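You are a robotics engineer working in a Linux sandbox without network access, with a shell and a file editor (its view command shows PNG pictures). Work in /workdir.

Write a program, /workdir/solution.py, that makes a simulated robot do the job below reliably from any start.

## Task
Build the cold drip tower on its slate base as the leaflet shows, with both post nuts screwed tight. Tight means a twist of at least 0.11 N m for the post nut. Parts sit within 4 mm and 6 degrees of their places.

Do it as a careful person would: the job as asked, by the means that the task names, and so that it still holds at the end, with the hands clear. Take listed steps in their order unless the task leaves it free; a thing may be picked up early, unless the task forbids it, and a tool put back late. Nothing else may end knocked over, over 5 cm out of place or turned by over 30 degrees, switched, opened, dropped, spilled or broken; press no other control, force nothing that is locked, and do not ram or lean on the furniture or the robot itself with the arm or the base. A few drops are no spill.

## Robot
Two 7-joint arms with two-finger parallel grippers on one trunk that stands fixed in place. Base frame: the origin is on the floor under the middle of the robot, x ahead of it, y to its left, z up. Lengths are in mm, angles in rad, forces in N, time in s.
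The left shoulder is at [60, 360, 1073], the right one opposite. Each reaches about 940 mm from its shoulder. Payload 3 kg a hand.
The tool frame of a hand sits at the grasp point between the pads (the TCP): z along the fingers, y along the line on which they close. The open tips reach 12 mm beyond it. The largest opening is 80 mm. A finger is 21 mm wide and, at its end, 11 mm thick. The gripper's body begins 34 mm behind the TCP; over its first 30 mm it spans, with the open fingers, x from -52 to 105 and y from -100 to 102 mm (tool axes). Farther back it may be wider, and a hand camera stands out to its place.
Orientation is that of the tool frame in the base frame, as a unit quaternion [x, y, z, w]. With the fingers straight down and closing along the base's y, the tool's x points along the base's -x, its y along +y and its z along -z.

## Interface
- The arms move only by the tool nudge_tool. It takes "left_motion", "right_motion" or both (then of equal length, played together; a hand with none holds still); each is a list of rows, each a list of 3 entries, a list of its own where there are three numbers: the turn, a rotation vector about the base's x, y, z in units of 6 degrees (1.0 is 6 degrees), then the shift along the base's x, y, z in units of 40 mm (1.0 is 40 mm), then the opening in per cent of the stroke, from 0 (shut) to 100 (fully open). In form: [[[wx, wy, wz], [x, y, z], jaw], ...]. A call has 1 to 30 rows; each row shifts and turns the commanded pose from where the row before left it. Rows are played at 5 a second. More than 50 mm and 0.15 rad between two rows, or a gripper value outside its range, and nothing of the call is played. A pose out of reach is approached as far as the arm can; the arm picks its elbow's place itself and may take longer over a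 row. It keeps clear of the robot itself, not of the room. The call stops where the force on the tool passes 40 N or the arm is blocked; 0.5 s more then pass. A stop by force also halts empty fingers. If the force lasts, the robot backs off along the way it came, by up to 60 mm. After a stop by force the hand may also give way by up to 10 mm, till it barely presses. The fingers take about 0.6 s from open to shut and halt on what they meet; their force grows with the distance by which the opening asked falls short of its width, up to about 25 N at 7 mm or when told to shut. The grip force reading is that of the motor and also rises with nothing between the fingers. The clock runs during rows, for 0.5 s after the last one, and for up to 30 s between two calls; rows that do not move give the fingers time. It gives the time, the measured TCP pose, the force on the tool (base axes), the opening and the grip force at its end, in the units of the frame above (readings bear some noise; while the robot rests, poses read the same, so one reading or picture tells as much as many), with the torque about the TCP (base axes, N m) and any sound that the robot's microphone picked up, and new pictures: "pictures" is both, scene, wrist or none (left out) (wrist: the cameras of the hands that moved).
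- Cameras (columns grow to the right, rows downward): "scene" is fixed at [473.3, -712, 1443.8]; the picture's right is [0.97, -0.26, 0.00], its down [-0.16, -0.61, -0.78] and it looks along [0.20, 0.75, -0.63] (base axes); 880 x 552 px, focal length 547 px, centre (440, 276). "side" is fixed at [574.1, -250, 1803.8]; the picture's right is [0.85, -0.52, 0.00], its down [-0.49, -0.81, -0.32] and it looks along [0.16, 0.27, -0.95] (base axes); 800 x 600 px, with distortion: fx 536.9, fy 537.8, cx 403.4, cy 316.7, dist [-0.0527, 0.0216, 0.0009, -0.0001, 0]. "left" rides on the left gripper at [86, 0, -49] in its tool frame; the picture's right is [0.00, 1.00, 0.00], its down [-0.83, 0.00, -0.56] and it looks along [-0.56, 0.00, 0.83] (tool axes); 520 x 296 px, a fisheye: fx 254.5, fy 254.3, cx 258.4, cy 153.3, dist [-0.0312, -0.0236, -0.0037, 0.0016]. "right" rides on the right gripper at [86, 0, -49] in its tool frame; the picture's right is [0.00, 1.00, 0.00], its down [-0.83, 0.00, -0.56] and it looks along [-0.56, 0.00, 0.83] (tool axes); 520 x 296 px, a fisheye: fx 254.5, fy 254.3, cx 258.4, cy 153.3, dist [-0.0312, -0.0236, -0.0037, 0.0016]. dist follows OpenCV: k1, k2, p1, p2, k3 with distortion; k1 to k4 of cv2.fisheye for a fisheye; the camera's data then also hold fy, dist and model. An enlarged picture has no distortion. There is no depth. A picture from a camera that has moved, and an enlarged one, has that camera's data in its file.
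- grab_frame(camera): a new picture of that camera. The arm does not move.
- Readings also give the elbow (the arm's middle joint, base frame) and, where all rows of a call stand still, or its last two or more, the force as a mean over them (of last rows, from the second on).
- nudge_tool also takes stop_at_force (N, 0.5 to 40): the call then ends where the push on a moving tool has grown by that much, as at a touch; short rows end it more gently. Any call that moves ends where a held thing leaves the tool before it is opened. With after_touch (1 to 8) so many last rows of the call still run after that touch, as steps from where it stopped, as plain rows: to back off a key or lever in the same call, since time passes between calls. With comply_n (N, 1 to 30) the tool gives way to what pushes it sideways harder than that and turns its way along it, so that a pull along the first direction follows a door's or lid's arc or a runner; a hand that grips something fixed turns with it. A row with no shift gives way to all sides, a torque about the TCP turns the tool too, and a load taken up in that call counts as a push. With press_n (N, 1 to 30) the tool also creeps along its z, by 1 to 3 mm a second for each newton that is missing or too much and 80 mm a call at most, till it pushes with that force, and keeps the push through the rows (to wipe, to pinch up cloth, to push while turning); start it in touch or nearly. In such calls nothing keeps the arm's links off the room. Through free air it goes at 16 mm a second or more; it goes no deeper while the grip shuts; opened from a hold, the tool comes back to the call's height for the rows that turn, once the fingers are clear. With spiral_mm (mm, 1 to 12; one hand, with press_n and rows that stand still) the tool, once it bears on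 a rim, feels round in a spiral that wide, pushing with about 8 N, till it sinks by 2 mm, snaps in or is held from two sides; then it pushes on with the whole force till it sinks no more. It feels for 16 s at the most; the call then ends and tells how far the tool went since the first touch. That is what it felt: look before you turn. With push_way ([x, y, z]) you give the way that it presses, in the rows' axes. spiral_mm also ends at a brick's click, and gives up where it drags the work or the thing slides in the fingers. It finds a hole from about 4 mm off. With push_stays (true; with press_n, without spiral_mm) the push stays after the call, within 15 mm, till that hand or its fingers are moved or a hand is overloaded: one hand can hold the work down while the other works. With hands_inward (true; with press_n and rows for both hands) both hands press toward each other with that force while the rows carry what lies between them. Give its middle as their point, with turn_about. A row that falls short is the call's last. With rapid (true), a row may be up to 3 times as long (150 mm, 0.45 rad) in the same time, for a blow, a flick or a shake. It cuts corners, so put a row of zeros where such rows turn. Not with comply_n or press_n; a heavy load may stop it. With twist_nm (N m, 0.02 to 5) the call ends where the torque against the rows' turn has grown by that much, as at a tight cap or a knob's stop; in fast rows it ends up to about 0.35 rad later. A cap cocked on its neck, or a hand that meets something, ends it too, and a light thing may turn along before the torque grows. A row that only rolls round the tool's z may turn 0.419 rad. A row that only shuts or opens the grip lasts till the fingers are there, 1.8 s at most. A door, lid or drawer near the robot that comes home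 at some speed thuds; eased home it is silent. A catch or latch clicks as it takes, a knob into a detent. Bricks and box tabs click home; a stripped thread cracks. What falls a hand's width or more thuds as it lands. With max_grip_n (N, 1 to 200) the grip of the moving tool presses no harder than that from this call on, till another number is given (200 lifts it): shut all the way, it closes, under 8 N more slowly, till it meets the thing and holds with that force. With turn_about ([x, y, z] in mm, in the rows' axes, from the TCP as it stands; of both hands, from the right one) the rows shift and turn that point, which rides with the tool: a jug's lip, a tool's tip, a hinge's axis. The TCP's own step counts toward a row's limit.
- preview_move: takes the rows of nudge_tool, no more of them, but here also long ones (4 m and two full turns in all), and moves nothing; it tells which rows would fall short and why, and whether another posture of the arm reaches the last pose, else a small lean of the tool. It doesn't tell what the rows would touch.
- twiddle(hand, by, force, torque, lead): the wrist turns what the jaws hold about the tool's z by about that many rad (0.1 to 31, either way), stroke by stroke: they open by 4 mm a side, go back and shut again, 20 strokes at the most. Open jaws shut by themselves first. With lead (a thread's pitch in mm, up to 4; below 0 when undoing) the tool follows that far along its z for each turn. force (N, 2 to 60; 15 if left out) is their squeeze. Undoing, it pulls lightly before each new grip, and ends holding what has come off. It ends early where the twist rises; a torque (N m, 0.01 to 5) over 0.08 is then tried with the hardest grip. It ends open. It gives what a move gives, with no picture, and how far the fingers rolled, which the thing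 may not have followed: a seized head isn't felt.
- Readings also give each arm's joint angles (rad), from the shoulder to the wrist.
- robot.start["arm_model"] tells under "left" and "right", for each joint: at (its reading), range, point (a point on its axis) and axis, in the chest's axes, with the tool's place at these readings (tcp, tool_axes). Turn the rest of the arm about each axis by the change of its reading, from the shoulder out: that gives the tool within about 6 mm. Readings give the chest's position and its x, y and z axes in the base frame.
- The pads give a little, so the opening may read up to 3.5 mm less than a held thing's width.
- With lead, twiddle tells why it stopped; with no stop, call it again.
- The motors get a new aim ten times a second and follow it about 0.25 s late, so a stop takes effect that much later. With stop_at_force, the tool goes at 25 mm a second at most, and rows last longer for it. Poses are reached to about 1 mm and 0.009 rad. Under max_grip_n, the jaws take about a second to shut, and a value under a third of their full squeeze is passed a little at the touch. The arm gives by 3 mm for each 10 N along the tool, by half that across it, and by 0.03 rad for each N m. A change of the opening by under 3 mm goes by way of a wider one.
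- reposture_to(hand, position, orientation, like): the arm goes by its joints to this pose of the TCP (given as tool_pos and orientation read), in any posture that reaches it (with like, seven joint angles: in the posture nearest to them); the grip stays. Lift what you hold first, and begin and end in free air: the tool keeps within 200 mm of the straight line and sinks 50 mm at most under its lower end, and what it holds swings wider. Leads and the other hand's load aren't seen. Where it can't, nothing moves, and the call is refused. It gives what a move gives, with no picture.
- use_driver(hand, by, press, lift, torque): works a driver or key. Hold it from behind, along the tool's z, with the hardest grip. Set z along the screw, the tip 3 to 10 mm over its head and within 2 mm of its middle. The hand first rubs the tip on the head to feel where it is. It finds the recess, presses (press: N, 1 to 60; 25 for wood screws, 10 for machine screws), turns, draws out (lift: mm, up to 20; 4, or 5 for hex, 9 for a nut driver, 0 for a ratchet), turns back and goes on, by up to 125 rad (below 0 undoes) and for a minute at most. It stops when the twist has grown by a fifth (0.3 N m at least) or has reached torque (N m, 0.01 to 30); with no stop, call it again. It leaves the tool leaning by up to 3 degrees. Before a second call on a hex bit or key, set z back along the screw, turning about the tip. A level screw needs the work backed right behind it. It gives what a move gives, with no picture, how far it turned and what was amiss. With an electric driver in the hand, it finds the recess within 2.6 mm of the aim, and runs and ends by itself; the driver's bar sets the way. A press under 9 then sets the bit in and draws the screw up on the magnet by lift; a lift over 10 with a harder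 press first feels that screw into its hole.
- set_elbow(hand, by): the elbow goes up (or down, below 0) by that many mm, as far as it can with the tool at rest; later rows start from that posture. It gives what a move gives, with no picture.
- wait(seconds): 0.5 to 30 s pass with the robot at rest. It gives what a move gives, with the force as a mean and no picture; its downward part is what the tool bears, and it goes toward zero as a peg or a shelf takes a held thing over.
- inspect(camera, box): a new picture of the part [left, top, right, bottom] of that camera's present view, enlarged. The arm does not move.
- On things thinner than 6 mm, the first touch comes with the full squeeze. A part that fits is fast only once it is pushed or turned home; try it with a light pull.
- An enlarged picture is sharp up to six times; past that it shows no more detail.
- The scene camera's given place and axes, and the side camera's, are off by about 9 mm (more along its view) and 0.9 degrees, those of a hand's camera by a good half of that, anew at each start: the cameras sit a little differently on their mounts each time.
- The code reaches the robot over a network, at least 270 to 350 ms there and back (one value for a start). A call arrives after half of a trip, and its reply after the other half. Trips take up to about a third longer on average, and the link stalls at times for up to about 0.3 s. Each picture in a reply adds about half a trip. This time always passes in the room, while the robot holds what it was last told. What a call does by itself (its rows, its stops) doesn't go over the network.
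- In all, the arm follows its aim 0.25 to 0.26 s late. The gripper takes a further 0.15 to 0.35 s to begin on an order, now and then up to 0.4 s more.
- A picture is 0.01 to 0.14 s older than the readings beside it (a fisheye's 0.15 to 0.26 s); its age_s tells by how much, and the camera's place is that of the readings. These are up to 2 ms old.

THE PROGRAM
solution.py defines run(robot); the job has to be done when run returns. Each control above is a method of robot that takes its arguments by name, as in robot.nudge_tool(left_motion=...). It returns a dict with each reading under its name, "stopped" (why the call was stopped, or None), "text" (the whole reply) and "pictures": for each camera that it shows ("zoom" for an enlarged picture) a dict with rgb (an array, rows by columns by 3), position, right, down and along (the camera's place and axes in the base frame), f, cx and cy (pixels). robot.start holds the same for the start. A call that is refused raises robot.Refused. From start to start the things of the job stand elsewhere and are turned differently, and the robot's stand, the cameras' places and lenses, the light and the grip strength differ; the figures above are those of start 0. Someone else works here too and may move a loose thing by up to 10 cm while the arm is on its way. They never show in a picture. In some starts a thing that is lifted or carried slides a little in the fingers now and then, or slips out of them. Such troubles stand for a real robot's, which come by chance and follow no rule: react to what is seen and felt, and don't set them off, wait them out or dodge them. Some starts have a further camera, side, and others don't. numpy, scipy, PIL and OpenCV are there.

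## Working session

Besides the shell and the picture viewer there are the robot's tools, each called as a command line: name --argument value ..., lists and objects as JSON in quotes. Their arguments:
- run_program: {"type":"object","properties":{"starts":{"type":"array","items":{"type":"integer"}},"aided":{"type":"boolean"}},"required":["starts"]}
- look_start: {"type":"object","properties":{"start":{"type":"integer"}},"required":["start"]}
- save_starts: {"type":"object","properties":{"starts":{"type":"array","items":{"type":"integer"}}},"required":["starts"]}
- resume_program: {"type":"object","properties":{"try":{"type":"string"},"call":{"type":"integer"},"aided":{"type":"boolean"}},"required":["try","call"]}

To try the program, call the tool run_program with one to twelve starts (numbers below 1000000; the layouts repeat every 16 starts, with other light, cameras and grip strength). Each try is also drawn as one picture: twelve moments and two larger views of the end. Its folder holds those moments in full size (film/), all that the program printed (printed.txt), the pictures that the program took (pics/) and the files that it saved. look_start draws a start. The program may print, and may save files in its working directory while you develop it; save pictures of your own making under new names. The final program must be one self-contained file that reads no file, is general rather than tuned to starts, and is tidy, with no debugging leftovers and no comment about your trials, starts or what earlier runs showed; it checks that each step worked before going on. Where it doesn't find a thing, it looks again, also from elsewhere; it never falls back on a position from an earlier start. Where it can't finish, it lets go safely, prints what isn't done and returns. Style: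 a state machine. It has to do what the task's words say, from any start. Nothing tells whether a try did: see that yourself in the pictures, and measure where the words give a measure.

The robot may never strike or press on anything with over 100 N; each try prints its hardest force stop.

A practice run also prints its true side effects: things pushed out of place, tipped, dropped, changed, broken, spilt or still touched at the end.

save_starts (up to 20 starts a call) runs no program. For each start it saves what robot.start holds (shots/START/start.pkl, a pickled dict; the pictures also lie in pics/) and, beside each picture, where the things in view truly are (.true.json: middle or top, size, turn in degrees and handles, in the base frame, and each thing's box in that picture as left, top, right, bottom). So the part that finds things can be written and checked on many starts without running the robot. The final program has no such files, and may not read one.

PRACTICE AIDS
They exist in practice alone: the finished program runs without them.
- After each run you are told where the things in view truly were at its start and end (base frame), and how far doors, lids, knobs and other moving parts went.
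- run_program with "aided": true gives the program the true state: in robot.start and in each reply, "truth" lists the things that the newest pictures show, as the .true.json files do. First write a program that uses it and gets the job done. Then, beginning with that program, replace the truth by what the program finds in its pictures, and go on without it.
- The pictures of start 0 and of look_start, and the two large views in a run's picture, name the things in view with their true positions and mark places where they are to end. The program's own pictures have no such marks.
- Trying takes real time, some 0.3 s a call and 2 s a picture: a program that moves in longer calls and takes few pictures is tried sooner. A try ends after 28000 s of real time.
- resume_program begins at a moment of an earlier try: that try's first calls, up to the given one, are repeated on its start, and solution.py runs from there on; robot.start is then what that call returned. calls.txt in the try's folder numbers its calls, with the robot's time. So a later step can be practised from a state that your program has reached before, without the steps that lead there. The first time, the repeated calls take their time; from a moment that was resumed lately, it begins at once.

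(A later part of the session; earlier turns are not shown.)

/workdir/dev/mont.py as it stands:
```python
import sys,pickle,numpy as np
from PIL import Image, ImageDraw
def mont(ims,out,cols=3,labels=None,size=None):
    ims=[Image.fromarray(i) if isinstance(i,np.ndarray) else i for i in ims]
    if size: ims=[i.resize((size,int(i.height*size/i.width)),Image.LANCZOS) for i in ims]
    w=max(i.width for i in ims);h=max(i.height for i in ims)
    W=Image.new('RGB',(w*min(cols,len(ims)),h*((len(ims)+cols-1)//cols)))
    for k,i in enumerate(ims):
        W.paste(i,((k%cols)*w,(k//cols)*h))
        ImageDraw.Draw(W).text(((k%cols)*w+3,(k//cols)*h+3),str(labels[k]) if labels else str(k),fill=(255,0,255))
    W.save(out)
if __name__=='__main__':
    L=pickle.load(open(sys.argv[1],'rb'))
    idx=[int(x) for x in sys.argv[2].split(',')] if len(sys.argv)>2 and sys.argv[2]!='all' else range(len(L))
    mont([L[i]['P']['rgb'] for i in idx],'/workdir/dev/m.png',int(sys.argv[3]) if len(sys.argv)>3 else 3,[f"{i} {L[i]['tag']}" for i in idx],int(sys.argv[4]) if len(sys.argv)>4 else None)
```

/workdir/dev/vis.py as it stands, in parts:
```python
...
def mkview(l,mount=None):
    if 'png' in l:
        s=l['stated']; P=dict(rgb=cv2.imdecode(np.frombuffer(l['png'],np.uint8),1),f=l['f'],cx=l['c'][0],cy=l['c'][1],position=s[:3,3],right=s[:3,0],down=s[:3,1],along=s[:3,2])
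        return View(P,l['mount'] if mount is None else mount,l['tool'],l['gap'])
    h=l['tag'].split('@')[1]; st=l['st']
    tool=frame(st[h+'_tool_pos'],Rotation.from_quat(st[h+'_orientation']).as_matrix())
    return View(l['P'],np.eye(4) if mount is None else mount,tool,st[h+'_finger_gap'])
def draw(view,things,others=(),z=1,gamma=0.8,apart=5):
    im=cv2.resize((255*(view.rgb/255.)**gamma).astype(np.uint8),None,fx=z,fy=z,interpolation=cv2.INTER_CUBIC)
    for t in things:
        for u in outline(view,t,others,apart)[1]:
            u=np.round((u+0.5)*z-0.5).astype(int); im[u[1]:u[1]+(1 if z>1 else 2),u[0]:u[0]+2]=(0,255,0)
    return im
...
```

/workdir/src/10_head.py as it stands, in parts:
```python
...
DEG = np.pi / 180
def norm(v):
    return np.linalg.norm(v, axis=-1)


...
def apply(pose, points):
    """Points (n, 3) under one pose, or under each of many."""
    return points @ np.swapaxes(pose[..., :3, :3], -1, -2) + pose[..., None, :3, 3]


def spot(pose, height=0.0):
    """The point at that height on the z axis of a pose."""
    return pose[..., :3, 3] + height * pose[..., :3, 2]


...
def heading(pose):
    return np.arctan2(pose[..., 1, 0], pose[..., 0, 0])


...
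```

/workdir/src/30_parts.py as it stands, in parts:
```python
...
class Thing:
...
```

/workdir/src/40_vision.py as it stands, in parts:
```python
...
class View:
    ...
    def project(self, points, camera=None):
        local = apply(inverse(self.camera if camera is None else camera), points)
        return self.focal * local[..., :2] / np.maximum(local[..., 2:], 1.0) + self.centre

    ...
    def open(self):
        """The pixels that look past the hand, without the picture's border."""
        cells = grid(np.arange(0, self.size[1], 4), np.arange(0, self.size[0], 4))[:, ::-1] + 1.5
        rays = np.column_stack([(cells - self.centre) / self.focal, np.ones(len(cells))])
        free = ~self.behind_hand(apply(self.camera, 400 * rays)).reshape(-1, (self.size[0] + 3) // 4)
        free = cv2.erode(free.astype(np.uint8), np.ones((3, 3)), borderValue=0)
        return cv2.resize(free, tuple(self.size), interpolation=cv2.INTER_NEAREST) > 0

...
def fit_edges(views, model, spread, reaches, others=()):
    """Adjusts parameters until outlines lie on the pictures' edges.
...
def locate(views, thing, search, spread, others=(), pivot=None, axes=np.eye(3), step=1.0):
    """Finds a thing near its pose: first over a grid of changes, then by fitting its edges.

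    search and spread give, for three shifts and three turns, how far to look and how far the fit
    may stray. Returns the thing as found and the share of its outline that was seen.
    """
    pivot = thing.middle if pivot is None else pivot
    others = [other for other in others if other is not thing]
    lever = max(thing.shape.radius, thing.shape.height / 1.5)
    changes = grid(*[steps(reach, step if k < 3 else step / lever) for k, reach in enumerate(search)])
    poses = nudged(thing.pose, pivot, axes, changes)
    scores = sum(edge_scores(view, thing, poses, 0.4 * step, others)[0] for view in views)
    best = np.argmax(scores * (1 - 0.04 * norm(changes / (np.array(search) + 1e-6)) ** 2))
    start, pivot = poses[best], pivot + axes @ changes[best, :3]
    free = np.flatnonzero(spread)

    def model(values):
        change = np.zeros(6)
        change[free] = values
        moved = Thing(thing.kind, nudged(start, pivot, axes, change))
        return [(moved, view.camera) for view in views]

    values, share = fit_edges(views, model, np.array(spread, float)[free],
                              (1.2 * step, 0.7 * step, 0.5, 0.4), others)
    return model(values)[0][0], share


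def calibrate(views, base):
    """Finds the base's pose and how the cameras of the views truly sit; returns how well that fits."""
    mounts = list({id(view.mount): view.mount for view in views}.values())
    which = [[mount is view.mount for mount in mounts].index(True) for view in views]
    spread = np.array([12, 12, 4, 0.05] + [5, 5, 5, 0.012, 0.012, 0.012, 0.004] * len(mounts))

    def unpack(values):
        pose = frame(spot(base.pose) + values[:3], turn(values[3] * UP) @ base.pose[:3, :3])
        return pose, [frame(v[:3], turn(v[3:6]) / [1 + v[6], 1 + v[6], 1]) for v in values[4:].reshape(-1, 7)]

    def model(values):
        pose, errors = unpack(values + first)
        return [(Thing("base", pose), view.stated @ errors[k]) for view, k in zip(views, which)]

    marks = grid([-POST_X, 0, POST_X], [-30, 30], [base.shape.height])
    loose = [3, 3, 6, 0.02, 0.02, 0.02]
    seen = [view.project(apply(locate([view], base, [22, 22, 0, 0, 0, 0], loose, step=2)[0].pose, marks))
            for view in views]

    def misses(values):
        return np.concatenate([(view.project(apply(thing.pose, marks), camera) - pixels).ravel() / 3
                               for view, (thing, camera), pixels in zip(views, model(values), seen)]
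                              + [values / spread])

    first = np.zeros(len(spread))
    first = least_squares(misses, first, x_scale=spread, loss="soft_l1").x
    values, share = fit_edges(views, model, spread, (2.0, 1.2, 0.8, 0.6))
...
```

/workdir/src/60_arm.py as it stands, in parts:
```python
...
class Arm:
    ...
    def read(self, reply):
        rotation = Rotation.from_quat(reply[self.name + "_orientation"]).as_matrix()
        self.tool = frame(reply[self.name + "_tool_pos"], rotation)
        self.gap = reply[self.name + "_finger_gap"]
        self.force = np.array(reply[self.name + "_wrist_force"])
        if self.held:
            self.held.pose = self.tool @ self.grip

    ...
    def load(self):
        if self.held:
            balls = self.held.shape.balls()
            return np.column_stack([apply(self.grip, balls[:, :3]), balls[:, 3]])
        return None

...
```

run_program --starts '[8,9,10,11,12,13,14,15]'

```text
start 8: the program ran to its end; ended at 128 s after 51 calls; force stops 0; side effects: none; picture: runs/010_start8/film.png
truly, at the start (base frame, mm): dark post middle [825.0, 185.0, 831.0], turned -90.0 degrees; pale post middle [745.0, 185.0, 819.0], turned -90.0 degrees; tower shelf middle [825.0, -15.0, 763.0], turned -90.0 degrees; dark post middle [825.0, -465.0, 831.0], turned -90.0 degrees; pale post middle [745.0, -465.0, 819.0], turned -90.0 degrees; tower shelf middle [825.0, -265.0, 763.0], turned -90.0 degrees; amber carafe middle [564.0, -168.0, 787.0], turned 10.0 degrees; carafe funnel middle [731.0, 105.0, 756.0], turned -111.0 degrees; brew glass middle [710.0, 25.0, 783.0], turned -90.0 degrees; coffee basket middle [669.0, 189.0, 772.0], turned 111.0 degrees; copper spreader middle [809.0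, -408.0, 759.0], turned -106.0 degrees; blue water tank middle [912.0, -411.0, 793.0], turned 68.0 degrees; tank lid middle [673.0, -390.0, 757.0], turned -112.0 degrees; drip needle middle [605.0, -381.0, 799.0], turned -90.0 degrees; post nut middle [878.0, 132.0, 758.0], turned 85.0 degrees; post nut middle [561.0, -428.0, 758.0], turned -51.0 degrees
truly, at the end (base frame, mm): dark post middle [825.0, 185.0, 831.0], turned -90.0 degrees; pale post middle [745.0, 185.0, 819.0], turned -90.0 degrees; tower shelf middle [825.0, -15.0, 763.0], turned -90.0 degrees; dark post middle [825.0, -465.0, 831.0], turned -90.0 degrees; pale post middle [745.0, -465.0, 819.0], turned -90.0 degrees; tower shelf middle [825.0, -265.0, 763.0], turned -90.0 degrees; amber carafe middle [564.0, -168.0, 787.0], turned 10.0 degrees; carafe funnel middle [731.0, 105.0, 756.0], turned -111.0 degrees; brew glass middle [710.0, 25.0, 783.0], turned -90.0 degrees; coffee basket middle [669.0, 189.0, 772.0], turned 111.0 degrees; copper spreader middle [809.0, -408.0, 759.0], turned -106.0 degrees; blue water tank middle [912.0, -411.0, 793.0], turned 68.0 degrees; tank lid middle [673.0, -390.0, 757.0], turned -112.0 degrees; drip needle middle [605.0, -381.0, 799.0], turned -90.0 degrees; post nut middle [878.0, 132.0, 758.0], turned 85.0 degrees; post nut middle [561.0, -428.0, 758.0], turned -51.0 degrees
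base 0.9207865168539326 [ 665. -135.  748.] [np.float64(0.92), np.float64(0.67), np.float64(0.65), np.float64(0.62)] 5.107424690999999
cal 0.65 [664.91, -140.18, 748.55] 90.11 3.1507416940000006
left [-1.8  4.7  0.3] [-0.  -0.2 -0.3] -0.04
right [ 0.  -0.4 -5.8] [-0.2 -0.1 -0.5] -0.37
clock 127.7

start 9: the program ran to its end; ended at 127 s after 51 calls; force stops 0; side effects: none; picture: runs/010_start9/film.png
truly, at the start (base frame, mm): dark post middle [825.0, 285.0, 831.0], turned -90.0 degrees; pale post middle [745.0, 285.0, 819.0], turned -90.0 degrees; tower shelf middle [825.0, 85.0, 763.0], turned -90.0 degrees; dark post middle [825.0, -365.0, 831.0], turned -90.0 degrees; pale post middle [745.0, -365.0, 819.0], turned -90.0 degrees; tower shelf middle [825.0, -165.0, 763.0], turned -90.0 degrees; amber carafe middle [572.0, 315.0, 787.0], turned -13.0 degrees; carafe funnel middle [683.0, 289.0, 756.0], turned 12.0 degrees; brew glass middle [710.0, 125.0, 783.0], turned -90.0 degrees; coffee basket middle [559.0, -8.0, 772.0], turned 111.0 degrees; copper spreader middle [661.0, -403.0, 759.0], turned -64.0 degrees; blue water tank middle [710.0, -205.0, 793.0], turned -90.0 degrees; tank lid middle [565.0, -360.0, 757.0], turned -131.0 degrees; drip needle middle [605.0, -281.0, 799.0], turned -90.0 degrees; post nut middle [815.0, 243.0, 758.0], turned 107.0 degrees; post nut middle [857.0, -285.0, 758.0], turned -90.0 degrees
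truly, at the end (base frame, mm): dark post middle [825.0, 285.0, 831.0], turned -90.0 degrees; pale post middle [745.0, 285.0, 819.0], turned -90.0 degrees; tower shelf middle [825.0, 85.0, 763.0], turned -90.0 degrees; dark post middle [825.0, -365.0, 831.0], turned -90.0 degrees; pale post middle [745.0, -365.0, 819.0], turned -90.0 degrees; tower shelf middle [825.0, -165.0, 763.0], turned -90.0 degrees; amber carafe middle [572.0, 315.0, 787.0], turned -13.0 degrees; carafe funnel middle [683.0, 289.0, 756.0], turned 12.0 degrees; brew glass middle [710.0, 125.0, 783.0], turned -90.0 degrees; coffee basket middle [559.0, -8.0, 772.0], turned 111.0 degrees; copper spreader middle [661.0, -403.0, 759.0], turned -64.0 degrees; blue water tank middle [710.0, -205.0, 793.0], turned -90.0 degrees; tank lid middle [565.0, -360.0, 757.0], turned -131.0 degrees; drip needle middle [605.0, -281.0, 799.0], turned -90.0 degrees; post nut middle [815.0, 243.0, 758.0], turned 107.0 degrees; post nut middle [857.0, -285.0, 758.0], turned -90.0 degrees
base 0.9351827094474153 [665. -35. 748.] [np.float64(0.94), np.float64(0.67), np.float64(0.62), np.float64(0.59)] 4.989983605
cal 0.98 [664.59, -39.42, 748.45] 90.07 2.6963634060000006
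left [ 0.5 -3.1  3.5] [ 0.  -0.1 -0.3] -0.04
right [-5.2 -2.7 -6.4] [-0.4 -0.  -0.1] -0.0
clock 126.8

start 10: the program ran to its end; ended at 128 s after 51 calls; force stops 0; side effects: none; picture: runs/010_start10/film.png
truly, at the start (base frame, mm): dark post middle [825.0, 285.0, 831.0], turned -90.0 degrees; pale post middle [745.0, 285.0, 819.0], turned -90.0 degrees; tower shelf middle [825.0, 85.0, 763.0], turned -90.0 degrees; dark post middle [825.0, -365.0, 831.0], turned -90.0 degrees; pale post middle [745.0, -365.0, 819.0], turned -90.0 degrees; tower shelf middle [825.0, -165.0, 763.0], turned -90.0 degrees; amber carafe middle [555.0, 32.0, 787.0], turned 172.0 degrees; carafe funnel middle [713.0, 183.0, 756.0], turned -67.0 degrees; brew glass middle [617.0, 116.0, 783.0], turned -137.0 degrees; coffee basket middle [842.0, 225.0, 772.0], turned -165.0 degrees; copper spreader middle [884.0, -416.0, 759.0], turned -22.0 degrees; blue water tank middle [710.0, -205.0, 793.0], turned -90.0 degrees; tank lid middle [570.0, -396.0, 757.0], turned 24.0 degrees; drip needle middle [605.0, -281.0, 799.0], turned -90.0 degrees; post nut middle [756.0, -31.0, 758.0], turned -153.0 degrees; post nut middle [915.0, -254.0, 758.0], turned 179.0 degrees
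truly, at the end (base frame, mm): dark post middle [825.0, 285.0, 831.0], turned -90.0 degrees; pale post middle [745.0, 285.0, 819.0], turned -90.0 degrees; tower shelf middle [825.0, 85.0, 763.0], turned -90.0 degrees; dark post middle [825.0, -365.0, 831.0], turned -90.0 degrees; pale post middle [745.0, -365.0, 819.0], turned -90.0 degrees; tower shelf middle [825.0, -165.0, 763.0], turned -90.0 degrees; amber carafe middle [555.0, 32.0, 787.0], turned 172.0 degrees; carafe funnel middle [713.0, 183.0, 756.0], turned -67.0 degrees; brew glass middle [617.0, 116.0, 783.0], turned -137.0 degrees; coffee basket middle [842.0, 225.0, 772.0], turned -165.0 degrees; copper spreader middle [884.0, -416.0, 759.0], turned -22.0 degrees; blue water tank middle [710.0, -205.0, 793.0], turned -90.0 degrees; tank lid middle [570.0, -396.0, 757.0], turned 24.0 degrees; drip needle middle [605.0, -281.0, 799.0], turned -90.0 degrees; post nut middle [756.0, -31.0, 758.0], turned -153.0 degrees; post nut middle [915.0, -254.0, 758.0], turned 179.0 degrees
base 0.9424019607843138 [670. -40. 748.] [np.float64(0.94), np.float64(0.69), np.float64(0.62), np.float64(0.6)] 4.730247558
cal 0.94 [664.31, -39.81, 748.63] 89.88 2.555045336
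left [ 2.4 -1.4  2.8] [ 0.1 -0.3  0.4] -0.37
right [ 1.5 -0.8  0.1] [ 0.4 -0.2 -0.5] -0.02
clock 127.4

start 11: the program ran to its end; ended at 126 s after 51 calls; force stops 0; side effects: none; picture: runs/010_start11/film.png
truly, at the start (base frame, mm): dark post middle [825.0, 235.0, 831.0], turned -90.0 degrees; pale post middle [745.0, 235.0, 819.0], turned -90.0 degrees; tower shelf middle [825.0, 35.0, 763.0], turned -90.0 degrees; dark post middle [825.0, -415.0, 831.0], turned -90.0 degrees; pale post middle [745.0, -415.0, 819.0], turned -90.0 degrees; tower shelf middle [825.0, -215.0, 763.0], turned -90.0 degrees; amber carafe middle [605.0, 65.0, 787.0], turned -90.0 degrees; carafe funnel middle [611.0, 180.0, 756.0], turned 180.0 degrees; brew glass middle [914.0, 109.0, 783.0], turned 39.0 degrees; coffee basket middle [539.0, 138.0, 772.0], turned 173.0 degrees; copper spreader middle [556.0, -38.0, 759.0], turned -65.0 degrees; blue water tank middle [632.0, -463.0, 793.0], turned -61.0 degrees; tank lid middle [541.0, -311.0, 757.0], turned 25.0 degrees; drip needle middle [605.0, -331.0, 799.0], turned -90.0 degrees; post nut middle [849.0, 305.0, 750.0], turned -126.0 degrees; post nut middle [548.0, -141.0, 758.0], turned 162.0 degrees
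truly, at the end (base frame, mm): dark post middle [825.0, 235.0, 831.0], turned -90.0 degrees; pale post middle [745.0, 235.0, 819.0], turned -90.0 degrees; tower shelf middle [825.0, 35.0, 763.0], turned -90.0 degrees; dark post middle [825.0, -415.0, 831.0], turned -90.0 degrees; pale post middle [745.0, -415.0, 819.0], turned -90.0 degrees; tower shelf middle [825.0, -215.0, 763.0], turned -90.0 degrees; amber carafe middle [605.0, 65.0, 787.0], turned -90.0 degrees; carafe funnel middle [611.0, 180.0, 756.0], turned 180.0 degrees; brew glass middle [914.0, 109.0, 783.0], turned 39.0 degrees; coffee basket middle [539.0, 138.0, 772.0], turned 173.0 degrees; copper spreader middle [556.0, -38.0, 759.0], turned -65.0 degrees; blue water tank middle [632.0, -463.0, 793.0], turned -61.0 degrees; tank lid middle [541.0, -311.0, 757.0], turned 25.0 degrees; drip needle middle [605.0, -331.0, 799.0], turned -90.0 degrees; post nut middle [849.0, 305.0, 750.0], turned -126.0 degrees; post nut middle [548.0, -141.0, 758.0], turned 162.0 degrees
base 0.9040128928283643 [665. -90. 748.] [np.float64(0.9), np.float64(0.61), np.float64(0.6), np.float64(0.59)] 4.8369195099999995
cal 0.86 [664.92, -90.63, 748.05] 89.9 2.927390592
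left [ 2.1  2.6 -6.9] [-0.4  0.4  0.3] -0.39
right [-3.4 -4.6  3.7] [0.2 0.  0.1] -0.19
clock 126.1

start 12: the program ran to its end; ended at 128 s after 51 calls; force stops 0; side effects: none; picture: runs/010_start12/film.png
truly, at the start (base frame, mm): dark post middle [825.0, 385.0, 831.0], turned -90.0 degrees; pale post middle [745.0, 385.0, 819.0], turned -90.0 degrees; tower shelf middle [825.0, 185.0, 763.0], turned -90.0 degrees; dark post middle [825.0, -265.0, 831.0], turned -90.0 degrees; pale post middle [745.0, -265.0, 819.0], turned -90.0 degrees; tower shelf middle [825.0, -65.0, 763.0], turned -90.0 degrees; amber carafe middle [685.0, 321.0, 787.0], turned 96.0 degrees; carafe funnel middle [567.0, 216.0, 756.0], turned -17.0 degrees; brew glass middle [888.0, 375.0, 783.0], turned 176.0 degrees; coffee basket middle [591.0, 402.0, 772.0], turned 118.0 degrees; copper spreader middle [736.0, -148.0, 759.0], turned -179.0 degrees; blue water tank middle [562.0, 86.0, 793.0], turned -90.0 degrees; tank lid middle [539.0, -57.0, 757.0], turned 174.0 degrees; drip needle middle [605.0, -181.0, 799.0], turned -90.0 degrees; post nut middle [757.0, 298.0, 758.0], turned -167.0 degrees; post nut middle [898.0, -292.0, 758.0], turned -162.0 degrees
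truly, at the end (base frame, mm): dark post middle [825.0, 385.0, 831.0], turned -90.0 degrees; pale post middle [745.0, 385.0, 819.0], turned -90.0 degrees; tower shelf middle [825.0, 185.0, 763.0], turned -90.0 degrees; dark post middle [825.0, -265.0, 831.0], turned -90.0 degrees; pale post middle [745.0, -265.0, 819.0], turned -90.0 degrees; tower shelf middle [825.0, -65.0, 763.0], turned -90.0 degrees; amber carafe middle [685.0, 321.0, 787.0], turned 96.0 degrees; carafe funnel middle [567.0, 216.0, 756.0], turned -17.0 degrees; brew glass middle [888.0, 375.0, 783.0], turned 176.0 degrees; coffee basket middle [591.0, 402.0, 772.0], turned 118.0 degrees; copper spreader middle [736.0, -148.0, 759.0], turned -179.0 degrees; blue water tank middle [562.0, 86.0, 793.0], turned -90.0 degrees; tank lid middle [539.0, -57.0, 757.0], turned 174.0 degrees; drip needle middle [605.0, -181.0, 799.0], turned -90.0 degrees; post nut middle [757.0, 298.0, 758.0], turned -167.0 degrees; post nut middle [898.0, -292.0, 758.0], turned -162.0 degrees
base 0.9424535231960218 [660.  60. 748.] [np.float64(0.94), np.float64(0.66), np.float64(0.58), np.float64(0.58)] 4.282301607
cal 0.93 [664.77, 60.1, 748.47] 89.46 3.127234004000001
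left [ 5.9  2.3 -3. ] [-0.3 -1.5  0.3] -0.08
right [-0.6  0.2 13.3] [-0.3  0.2  0.6] -0.27
clock 128.1

start 13: the program ran to its end; ended at 130 s after 51 calls; force stops 0; side effects: none; picture: runs/010_start13/film.png
truly, at the start (base frame, mm): dark post middle [825.0, 285.0, 831.0], turned -90.0 degrees; pale post middle [745.0, 285.0, 819.0], turned -90.0 degrees; tower shelf middle [825.0, 85.0, 763.0], turned -90.0 degrees; dark post middle [825.0, -365.0, 831.0], turned -90.0 degrees; pale post middle [745.0, -365.0, 819.0], turned -90.0 degrees; tower shelf middle [825.0, -165.0, 763.0], turned -90.0 degrees; amber carafe middle [552.0, 77.0, 787.0], turned -23.0 degrees; carafe funnel middle [648.0, 328.0, 756.0], turned 51.0 degrees; brew glass middle [912.0, 329.0, 783.0], turned 73.0 degrees; coffee basket middle [546.0, 204.0, 772.0], turned 149.0 degrees; copper spreader middle [683.0, -298.0, 759.0], turned -176.0 degrees; blue water tank middle [564.0, -390.0, 793.0], turned 45.0 degrees; tank lid middle [598.0, -219.0, 757.0], turned -92.0 degrees; drip needle middle [605.0, -281.0, 799.0], turned -90.0 degrees; post nut middle [885.0, 125.0, 758.0], turned -16.0 degrees; post nut middle [759.0, -63.0, 758.0], turned 56.0 degrees
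truly, at the end (base frame, mm): dark post middle [825.0, 285.0, 831.0], turned -90.0 degrees; pale post middle [745.0, 285.0, 819.0], turned -90.0 degrees; tower shelf middle [825.0, 85.0, 763.0], turned -90.0 degrees; dark post middle [825.0, -365.0, 831.0], turned -90.0 degrees; pale post middle [745.0, -365.0, 819.0], turned -90.0 degrees; tower shelf middle [825.0, -165.0, 763.0], turned -90.0 degrees; amber carafe middle [552.0, 77.0, 787.0], turned -23.0 degrees; carafe funnel middle [648.0, 328.0, 756.0], turned 51.0 degrees; brew glass middle [912.0, 329.0, 783.0], turned 73.0 degrees; coffee basket middle [546.0, 204.0, 772.0], turned 149.0 degrees; copper spreader middle [683.0, -298.0, 759.0], turned -176.0 degrees; blue water tank middle [564.0, -390.0, 793.0], turned 45.0 degrees; tank lid middle [598.0, -219.0, 757.0], turned -92.0 degrees; drip needle middle [605.0, -281.0, 799.0], turned -90.0 degrees; post nut middle [885.0, 125.0, 758.0], turned -16.0 degrees; post nut middle [759.0, -63.0, 758.0], turned 56.0 degrees
base 0.8925133689839572 [665. -40. 748.] [np.float64(0.89), np.float64(0.65), np.float64(0.6), np.float64(0.6)] 4.753900732
cal 0.96 [664.36, -40.16, 748.72] 90.04 2.8900806040000004
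left [-0.5  2.5  0.8] [-0.2 -0.  -0.5] -0.22
right [-2.6 -3.2 -2.3] [0.5 0.1 0.2] -0.14
clock 129.4

start 14: the program ran to its end; ended at 125 s after 51 calls; force stops 0; side effects: none; picture: runs/010_start14/film.png
truly, at the start (base frame, mm): dark post middle [825.0, 335.0, 831.0], turned -90.0 degrees; pale post middle [745.0, 335.0, 819.0], turned -90.0 degrees; tower shelf middle [825.0, 135.0, 763.0], turned -90.0 degrees; dark post middle [825.0, -315.0, 831.0], turned -90.0 degrees; pale post middle [745.0, -315.0, 819.0], turned -90.0 degrees; tower shelf middle [825.0, -115.0, 763.0], turned -90.0 degrees; amber carafe middle [590.0, 173.0, 787.0], turned 90.0 degrees; carafe funnel middle [544.0, 56.0, 756.0], turned 147.0 degrees; brew glass middle [914.0, 63.0, 783.0], turned -114.0 degrees; coffee basket middle [667.0, 198.0, 772.0], turned -161.0 degrees; copper spreader middle [908.0, -248.0, 759.0], turned 68.0 degrees; blue water tank middle [599.0, -155.0, 793.0], turned -94.0 degrees; tank lid middle [566.0, -291.0, 757.0], turned 114.0 degrees; drip needle middle [605.0, -231.0, 799.0], turned -90.0 degrees; post nut middle [893.0, 309.0, 758.0], turned 170.0 degrees; post nut middle [764.0, -173.0, 758.0], turned -81.0 degrees
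truly, at the end (base frame, mm): dark post middle [825.0, 335.0, 831.0], turned -90.0 degrees; pale post middle [745.0, 335.0, 819.0], turned -90.0 degrees; tower shelf middle [825.0, 135.0, 763.0], turned -90.0 degrees; dark post middle [825.0, -315.0, 831.0], turned -90.0 degrees; pale post middle [745.0, -315.0, 819.0], turned -90.0 degrees; tower shelf middle [825.0, -115.0, 763.0], turned -90.0 degrees; amber carafe middle [590.0, 173.0, 787.0], turned 90.0 degrees; carafe funnel middle [544.0, 56.0, 756.0], turned 147.0 degrees; brew glass middle [914.0, 63.0, 783.0], turned -114.0 degrees; coffee basket middle [667.0, 198.0, 772.0], turned -161.0 degrees; copper spreader middle [908.0, -248.0, 759.0], turned 68.0 degrees; blue water tank middle [599.0, -155.0, 793.0], turned -94.0 degrees; tank lid middle [566.0, -291.0, 757.0], turned 114.0 degrees; drip needle middle [605.0, -231.0, 799.0], turned -90.0 degrees; post nut middle [893.0, 309.0, 758.0], turned 170.0 degrees; post nut middle [764.0, -173.0, 758.0], turned -81.0 degrees
base 0.920537232233934 [660.  10. 748.] [np.float64(0.92), np.float64(0.63), np.float64(0.6), np.float64(0.59)] 4.416559135
cal 0.98 [664.52, 9.86, 748.5] 89.9 2.4524576099999997
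left [ 1.7  4.7 -3. ] [-0.2 -0.4  0.5] -0.33
right [-6.2 -0.8  2. ] [0.3 0.3 0.4] -0.05
clock 125.1

start 15: the program ran to its end; ended at 127 s after 51 calls; force stops 0; side effects: none; picture: runs/010_start15/film.png
truly, at the start (base frame, mm): dark post middle [825.0, 285.0, 831.0], turned -90.0 degrees; pale post middle [745.0, 285.0, 819.0], turned -90.0 degrees; tower shelf middle [825.0, 85.0, 763.0], turned -90.0 degrees; dark post middle [825.0, -365.0, 831.0], turned -90.0 degrees; pale post middle [745.0, -365.0, 819.0], turned -90.0 degrees; tower shelf middle [825.0, -165.0, 763.0], turned -90.0 degrees; amber carafe middle [561.0, 5.0, 787.0], turned -82.0 degrees; carafe funnel middle [550.0, 142.0, 756.0], turned -50.0 degrees; brew glass middle [710.0, 125.0, 783.0], turned -90.0 degrees; coffee basket middle [885.0, 220.0, 772.0], turned 2.0 degrees; copper spreader middle [911.0, -332.0, 759.0], turned -45.0 degrees; blue water tank middle [710.0, -257.0, 793.0], turned -105.0 degrees; tank lid middle [631.0, -227.0, 757.0], turned 1.0 degrees; drip needle middle [605.0, -281.0, 799.0], turned -90.0 degrees; post nut middle [648.0, 351.0, 751.0], turned -77.0 degrees; post nut middle [622.0, -347.0, 758.0], turned 152.0 degrees
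truly, at the end (base frame, mm): dark post middle [825.0, 285.0, 831.0], turned -90.0 degrees; pale post middle [745.0, 285.0, 819.0], turned -90.0 degrees; tower shelf middle [825.0, 85.0, 763.0], turned -90.0 degrees; dark post middle [825.0, -365.0, 831.0], turned -90.0 degrees; pale post middle [745.0, -365.0, 819.0], turned -90.0 degrees; tower shelf middle [825.0, -165.0, 763.0], turned -90.0 degrees; amber carafe middle [561.0, 5.0, 787.0], turned -82.0 degrees; carafe funnel middle [550.0, 142.0, 756.0], turned -50.0 degrees; brew glass middle [710.0, 125.0, 783.0], turned -90.0 degrees; coffee basket middle [885.0, 220.0, 772.0], turned 2.0 degrees; copper spreader middle [911.0, -332.0, 759.0], turned -45.0 degrees; blue water tank middle [710.0, -257.0, 793.0], turned -105.0 degrees; tank lid middle [631.0, -227.0, 757.0], turned 1.0 degrees; drip needle middle [605.0, -281.0, 799.0], turned -90.0 degrees; post nut middle [648.0, 351.0, 751.0], turned -77.0 degrees; post nut middle [622.0, -347.0, 758.0], turned 152.0 degrees
base 0.9333221607731411 [665. -40. 748.] [np.float64(0.93), np.float64(0.66), np.float64(0.63), np.float64(0.59)] 4.502918016000001
cal 0.96 [665.18, -39.26, 748.3] 90.11 2.514191211
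left [-0.5  0.4  3. ] [-0.   0.  -0.4] -0.14
right [3.5 0.1 1. ] [-0.3  0.2  0.2] -0.24
clock 126.7
```

```bash
cd /workdir; python3 - <<'EOF'
exec(open('/workdir/dev/vis.py').read())
ims=[];lab=[]
for s,idx in((4,(0,3,8,9,12,19)),(6,(1,4,8,11,14,21))):
    L=pickle.load(open(f'runs/009_start{s}/log.pkl','rb'))
    for i in idx:
        v=mkview(L[i]); ims.append(v.rgb); lab.append(f'{s} {i} {v.faint:.2f}')
mont(ims,'dev/m.png',4,lab,440)
EOF
```

```text
(no output)
```

View /workdir/dev/m.png

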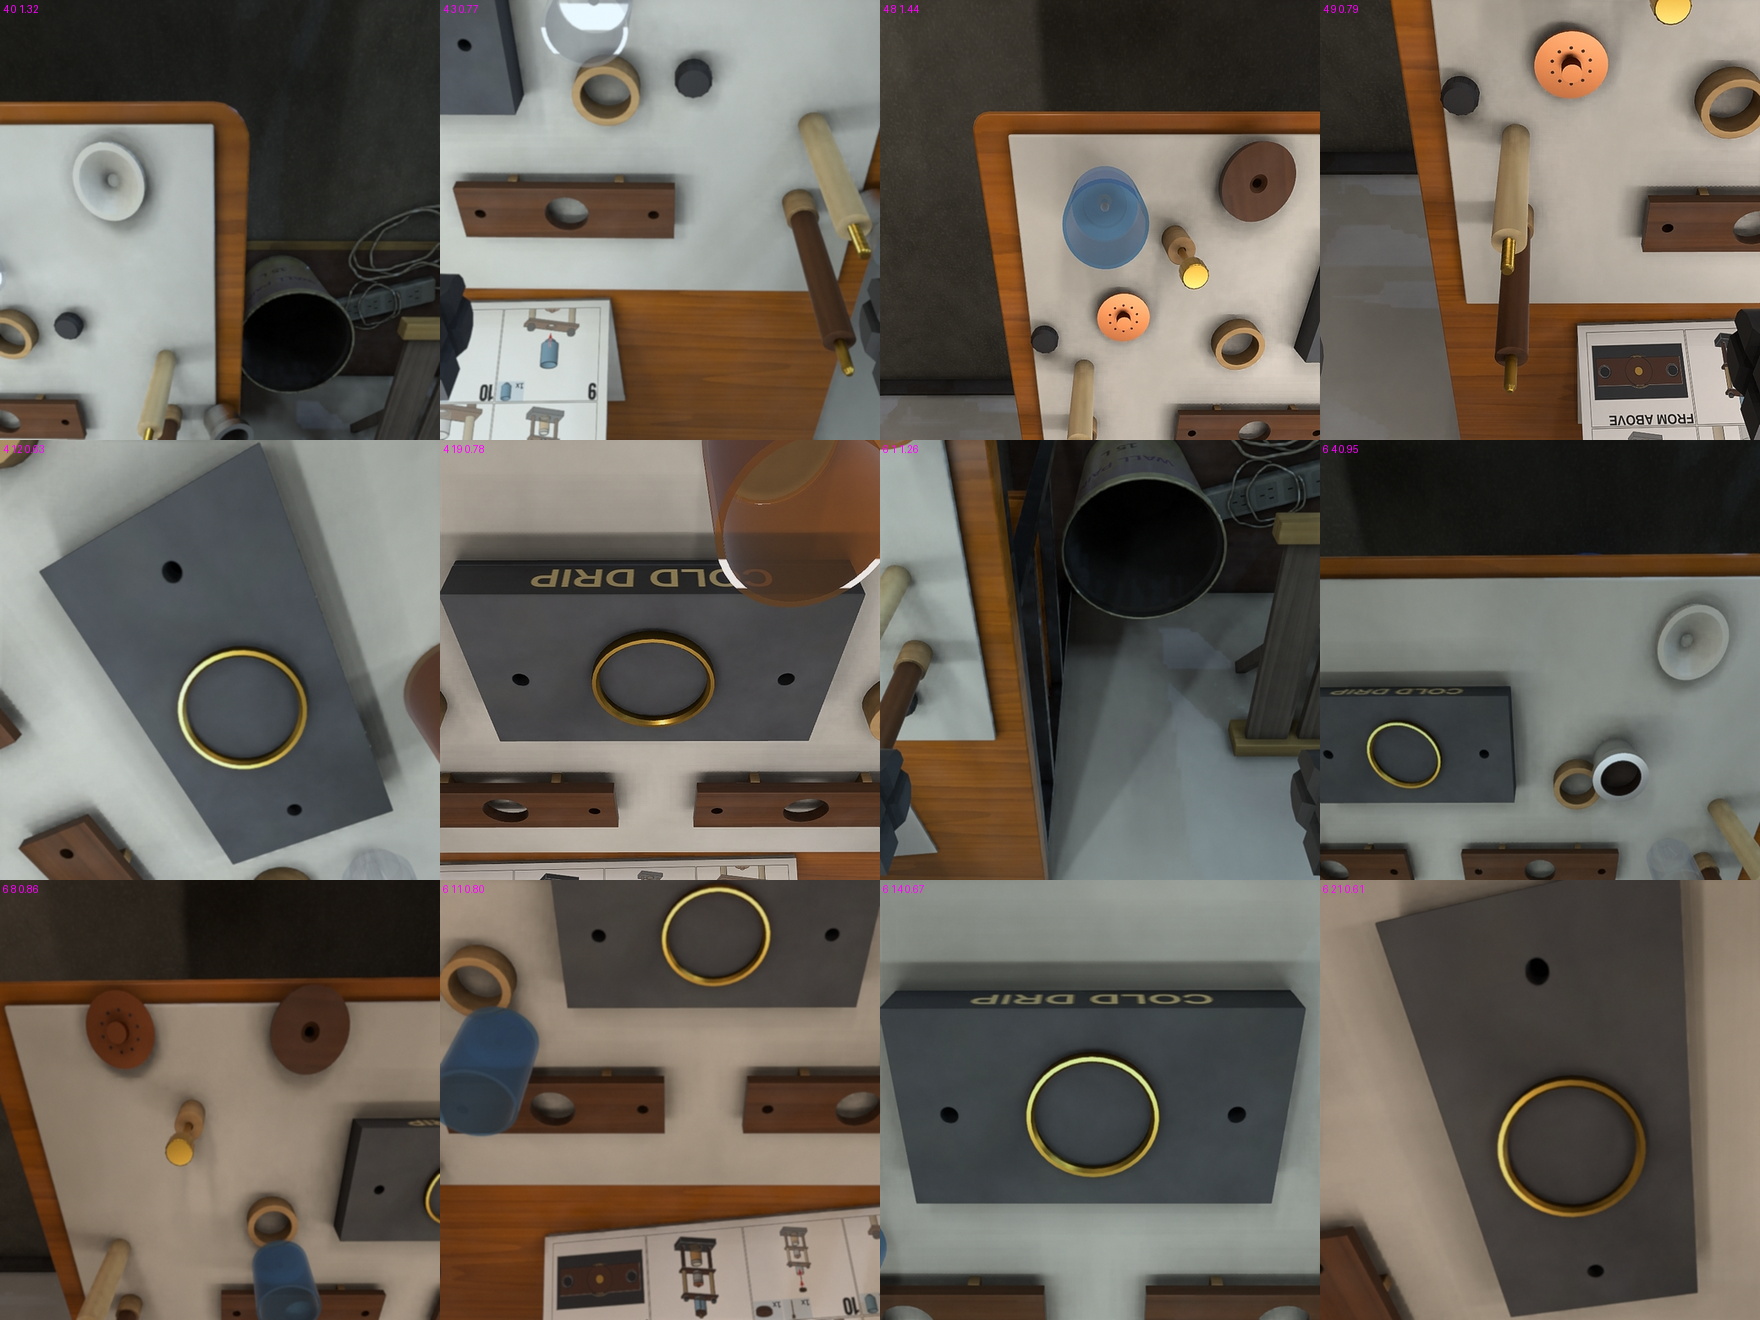

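```bash
cd /workdir; cat > dev/t_cal.py <<'EOF'
exec(open('/workdir/dev/vis.py').read())
for s in map(int,sys.argv[1:]):
    L=pickle.load(open(glob.glob(f'runs/0[01][09]_start{s}')[0]+'/log.pkl','rb'))
    C=[l for l in L if l['tag']=='cal']; V=[mkview(l) for l in C]
    b=Thing('base',C[0]['things'][0][1])
    for m in V: m.mount[:]=np.eye(4)
    print(s,calibrate(V,b),spot(b.pose))
    for l,v in zip(C,V):
        t,sh=locate([v],b,[4,4,0,0,0,0],[2,2,2,0,0,.01]); print('  ',l['arm'][0],round(sh,2),spot(t.pose)-spot(b.pose),round((heading(t.pose)-heading(b.pose))/DEG,2))
EOF
python3 dev/t_cal.py 4 6 12
```

```text
4 0.6858441 [665.36   9.47 748.38]
   l 0.56 [-0.91  1.07 -3.12] -0.05
   l 0.45 [ 2.75  3.32 -1.52] -0.11
   l 0.52 [ 0.45  2.95 -0.95] -0.1
   l 0.44 [-1.07  0.45 -1.1 ] -0.4
   l 0.48 [0.09 0.29 0.87] -0.06
   l 0.38 [-3.94 -0.34  0.64] -0.09
   r 0.99 [-0.13 -0.01  0.24] -0.02
   r 0.93 [ 0.16  0.14 -0.31] 0.02
   r 1.0 [ 0.05 -0.   -0.07] 0.04
   r 0.99 [-0.01 -0.07  0.28] -0.02
   r 1.0 [ 0.06 -0.01 -0.03] -0.02
   r 0.99 [ 0.01 -0.04 -0.12] 0.01
6 0.75354904 [665.33 -89.71 748.59]
   l 0.53 [-0.08 -0.31 -0.51] -0.07
   l 0.92 [ 5.64 -0.96 -3.89] -0.08
   l 0.98 [ 3.78 -1.76 -5.15] -0.08
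   l 0.51 [-0.65 -0.34 -0.72] 0.01
   l 0.55 [-1.47 -1.71 -1.46] -0.12
   l 0.56 [-2.27 -1.75 -1.81] -0.14
   r 1.0 [-0.1  -0.04  0.02] -0.04
   r 0.93 [ 0.23  0.1  -0.22] -0.03
   r 0.99 [ 0.13  0.02 -0.11] 0.02
   r 0.97 [-0.01 -0.03 -0.04] -0.01
   r 0.99 [0.19 0.03 0.24] -0.0
   r 0.99 [-0.05 -0.05  0.03] 0.01
12 0.92638516 [664.77  60.1  748.47]
   l 0.97 [-0.05  0.45  0.43] -0.23
   l 0.88 [-0.02 -0.47  0.23] 0.05
   l 1.0 [-0.01  0.27 -0.07] -0.04
   l 0.91 [-0.23  0.24  0.02] -0.27
   l 0.93 [ 0.    0.   -0.03] 0.04
   l 0.87 [ 0.16  0.09 -0.71] 0.14
   r 0.99 [-0.11  0.05  0.18] 0.03
   r 0.97 [ 0.06 -0.08 -0.22] -0.06
   r 1.0 [-0.13 -0.19  0.38] 0.05
   r 0.98 [ 0.08 -0.    0.04] 0.04
   r 1.0 [ 0.   -0.17 -0.04] 0.02
   r 1.0 [-0.08 -0.16 -0.02] 0.03
```

```bash
cd /workdir; cat > dev/t_cal.py <<'EOF'
exec(open('/workdir/dev/vis.py').read())
ims=[]
for s in map(int,sys.argv[1:]):
    L=pickle.load(open(glob.glob(f'runs/0[01][09]_start{s}')[0]+'/log.pkl','rb'))
    C=[l for l in L if l['tag']=='cal']; V=[mkview(l) for l in C]
    b=Thing('base',C[0]['things'][0][1])
    for m in V: m.mount[:]=np.eye(4)
    for l,v in zip(C[:6],V):
        t,sh=locate([v],b,[22,22,0,0,0,0],[3,3,6,.02,.02,.02],step=2); print('  ',l['arm'][0],round(sh,2),spot(t.pose)-spot(b.pose),round((heading(t.pose)-heading(b.pose))/DEG,2))
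        ims.append(draw(v,[t],apart=8))
mont(ims,'dev/m.png',4,None,400)
EOF
python3 dev/t_cal.py 4 6
```

```text
   l 0.55 [-1.76 -6.57 -4.65] -0.11
   l 0.37 [-6.64  6.24 -0.05] -0.3
   l 0.49 [-5.34  3.68 -0.  ] -0.09
   l 0.43 [ 4.74  9.37 -1.98] 0.23
   l 0.46 [14.43  2.06 -0.25] -0.23
   l 0.46 [10.65 -0.08 -2.1 ] 0.25
   l 0.6 [ 0.16 -4.33 -2.92] 0.32
   l 0.45 [ 2.99 -1.69 -1.35] 0.43
   l 0.53 [ 3.3  -2.16 -3.43] 0.44
   l 0.51 [-0.52 -6.15 -1.49] 0.65
   l 0.5 [-1.39 -4.4  -4.21] -0.5
   l 0.56 [-2.46 -7.53 -4.16] -0.42
```

View /workdir/dev/m.png

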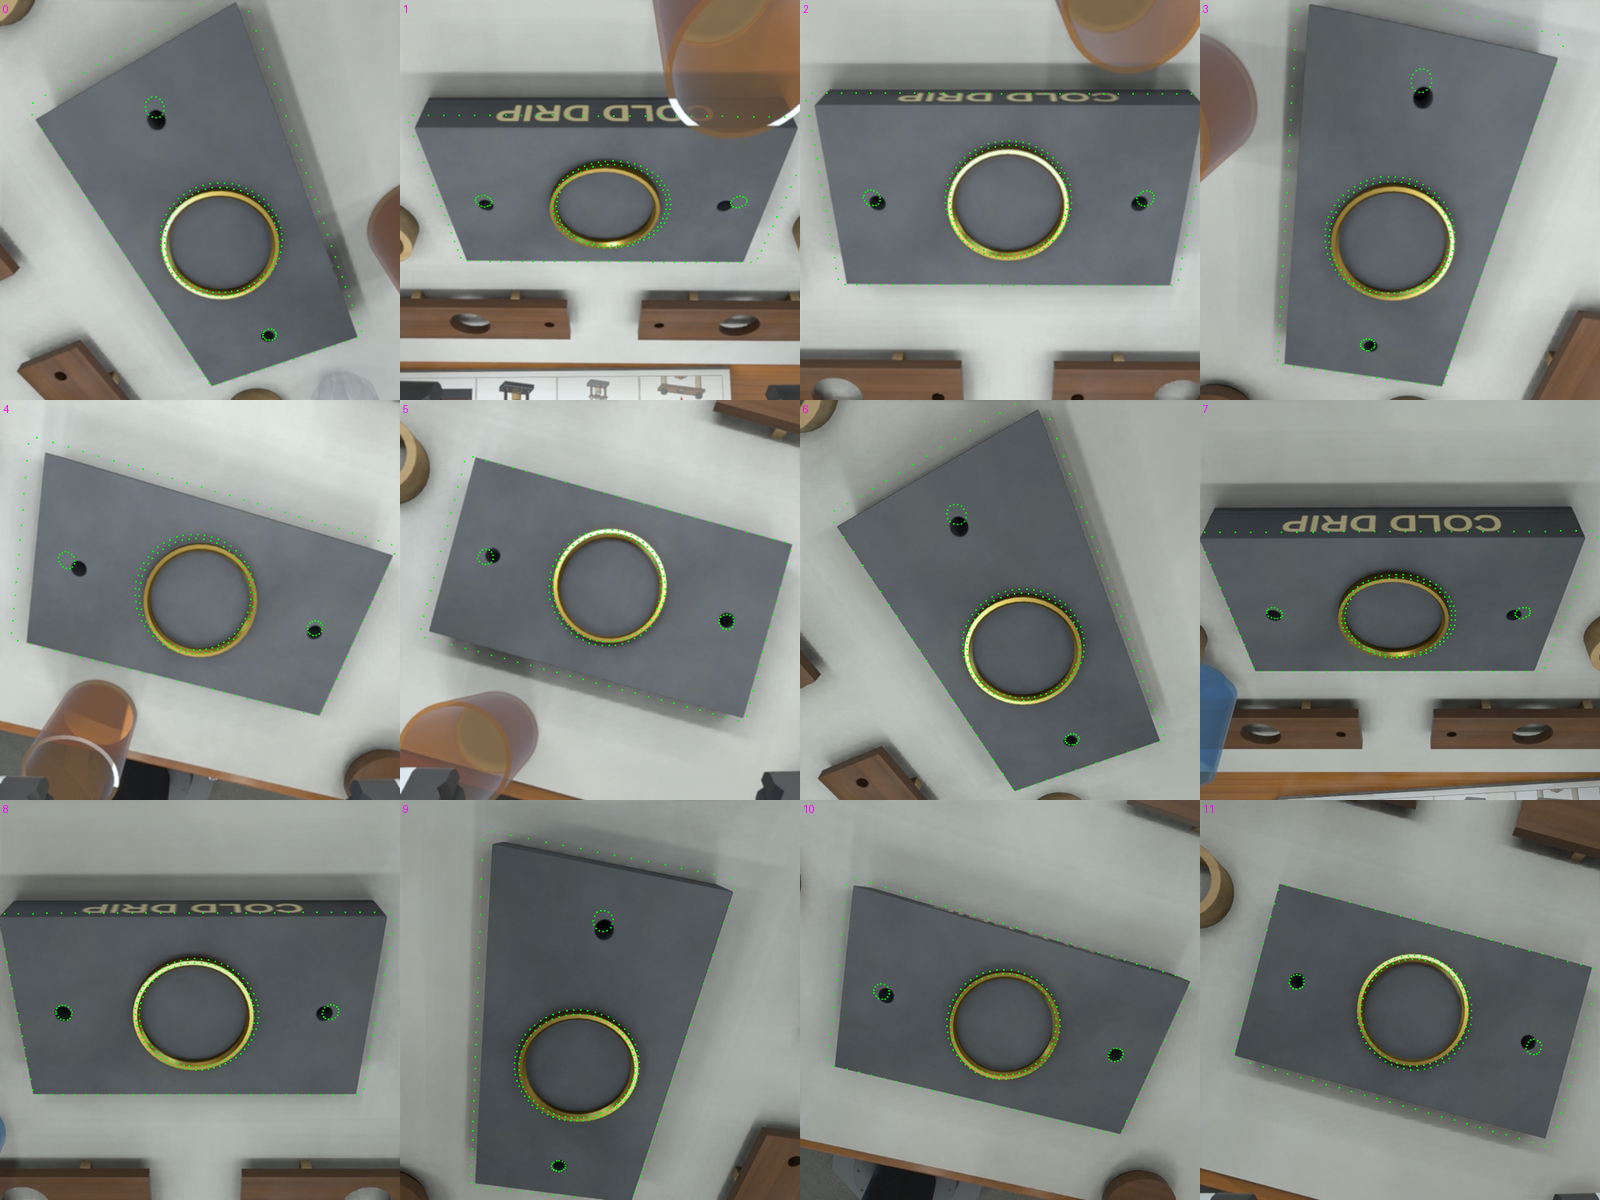

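```bash
cd /workdir; python3 - <<'EOF'
p='src/40_vision.py'; s=open(p).read()
s=s.replace('''    values, share = fit_edges(views, model, np.array(spread, float)[free],
                              (1.2 * step, 0.7 * step, 0.5, 0.4), others)''','''    reaches = np.geomspace(1.2 * step, 0.4, 3 + int(step))
    values, share = fit_edges(views, model, np.array(spread, float)[free], reaches, others)''')
s=s.replace('''    loose = [3, 3, 6, 0.02, 0.02, 0.02]
    seen = [view.project(apply(locate([view], base, [22, 22, 0, 0, 0, 0], loose, step=2)[0].pose, marks))
            for view in views]
''','''    search, loose = [30, 30, 24, 0, 0, 0], [4, 4, 6, 0.02, 0.02, 0.02]
    seen = [view.project(apply(locate([view], base, search, loose, step=3)[0].pose, marks)) for view in views]
''')
s=s.replace("[5, 5, 5, 0.012, 0.012, 0.012, 0.004]","[6, 6, 9, 0.012, 0.012, 0.012, 0.003]")
open(p,'w').write(s)
EOF
cat > dev/t_cal.py <<'EOF'
exec(open('/workdir/dev/vis.py').read())
for s in map(int,sys.argv[1:]):
    f=glob.glob(f'runs/0[01][09]_start{s}')[0]+'/log.pkl'; L=pickle.load(open(f,'rb'))
    C=[l for l in L if l['tag']=='cal']; V=[mkview(l) for l in C]
    b=Thing('base',C[0]['things'][0][1].copy())
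    for m in V: m.mount[:]=np.eye(4)
    t0=time.time(); sh=calibrate(V,b); t0=time.time()-t0
    R=[locate([v],b,[2,2,0,0,0,0],[2,2,2,0,0,.01]) for v in V]
    print(s,round(sh,2),spot(b.pose),round(heading(b.pose)/DEG,2),'worst',round(min(r[1] for r in R),2),np.abs([spot(r[0].pose)-spot(b.pose) for r in R]).max(0),[np.r_[spot(v.mount),100/norm(v.mount[:3,0])-100].round(1).tolist() for v in(V[0],V[-1])],round(t0,1))
    pickle.dump((L,b.pose),open(f'dev/surv{s}.pkl','wb'))
EOF
(python3 dev/t_cal.py 0 1 2 3 4 5 6 7 > /tmp/a.txt &  python3 dev/t_cal.py 8 9 10 11 12 13 14 15 > /tmp/b.txt; wait); cat /tmp/a.txt /tmp/b.txt
```

```text
0 0.93 [664.73   9.13 748.42] 89.98 worst 0.94 [0.4  0.79 0.49] [[-0.5, -2.8, -0.6, -0.2], [-3.4, -7.7, -6.9, -0.0]] 6.9
1 0.98 [664.62  59.74 748.32] 90.33 worst 0.95 [0.27 0.36 0.51] [[-4.5, -0.9, 4.2, -0.2], [-2.8, 0.9, 0.5, -0.2]] 7.1
2 0.97 [665.37 -39.89 748.65] 90.26 worst 0.92 [0.3  0.38 0.34] [[3.0, -0.2, -1.9, -0.1], [2.2, 3.7, 0.1, -0.2]] 5.5
3 0.98 [664.73   9.58 748.28] 89.92 worst 0.92 [0.28 0.32 0.38] [[0.8, -0.4, 0.1, -0.1], [3.8, 1.4, -4.9, -0.2]] 6.6
4 0.98 [665.25   9.4  748.34] 89.86 worst 0.92 [0.32 0.21 0.58] [[-0.0, 4.5, -9.0, -0.2], [3.6, 1.7, -5.2, -0.3]] 6.6
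5 0.97 [664.75 -39.47 748.27] 90.11 worst 0.93 [0.19 0.26 0.35] [[-4.2, -5.6, 4.2, -0.2], [3.5, -2.8, 2.5, -0.2]] 7.0
6 0.98 [665.46 -89.82 748.36] 90.04 worst 0.93 [0.22 0.37 0.32] [[0.5, -1.1, -12.0, -0.0], [0.7, -0.8, 8.5, -0.3]] 6.9
7 0.97 [664.38   9.36 748.59] 90.01 worst 0.96 [0.5  0.31 0.48] [[1.0, -4.5, -2.2, -0.0], [2.3, -0.1, 10.3, -0.2]] 10.1
8 0.96 [ 664.94 -140.19  748.44] 90.06 worst 0.92 [0.13 0.34 0.42] [[-4.1, 6.2, -20.2, -0.1], [0.0, -0.5, -6.1, -0.2]] 6.8
9 0.98 [664.6  -39.42 748.45] 90.08 worst 0.95 [0.16 0.23 0.51] [[0.5, -3.1, 3.5, -0.0], [-5.2, -2.7, -6.5, 0.0]] 5.4
10 0.94 [664.31 -39.81 748.63] 89.88 worst 0.95 [0.57 0.47 0.35] [[2.4, -1.4, 2.5, -0.2], [1.5, -0.8, 0.0, -0.0]] 6.1
11 0.95 [664.89 -90.72 748.03] 89.96 worst 0.89 [0.26 0.46 0.45] [[2.9, 2.2, -8.3, -0.1], [-3.2, -4.6, 3.4, -0.1]] 5.8
12 0.92 [664.79  60.08 748.4 ] 89.58 worst 0.87 [0.2  0.42 0.66] [[6.1, 2.4, -3.5, 0.1], [-0.8, 0.1, 13.1, -0.1]] 6.8
13 0.96 [664.36 -40.16 748.71] 90.04 worst 0.94 [0.34 0.33 0.38] [[-0.5, 2.5, 0.6, -0.2], [-2.6, -3.2, -2.4, -0.1]] 7.8
14 0.98 [664.52   9.86 748.49] 89.91 worst 0.94 [0.28 0.25 0.26] [[1.7, 4.7, -3.4, -0.2], [-6.2, -0.8, 2.0, -0.0]] 7.2
15 0.96 [665.18 -39.26 748.3 ] 90.11 worst 0.9 [0.44 0.29 0.55] [[-0.5, 0.4, 3.0, -0.1], [3.5, 0.1, 0.9, -0.2]] 10.2
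```

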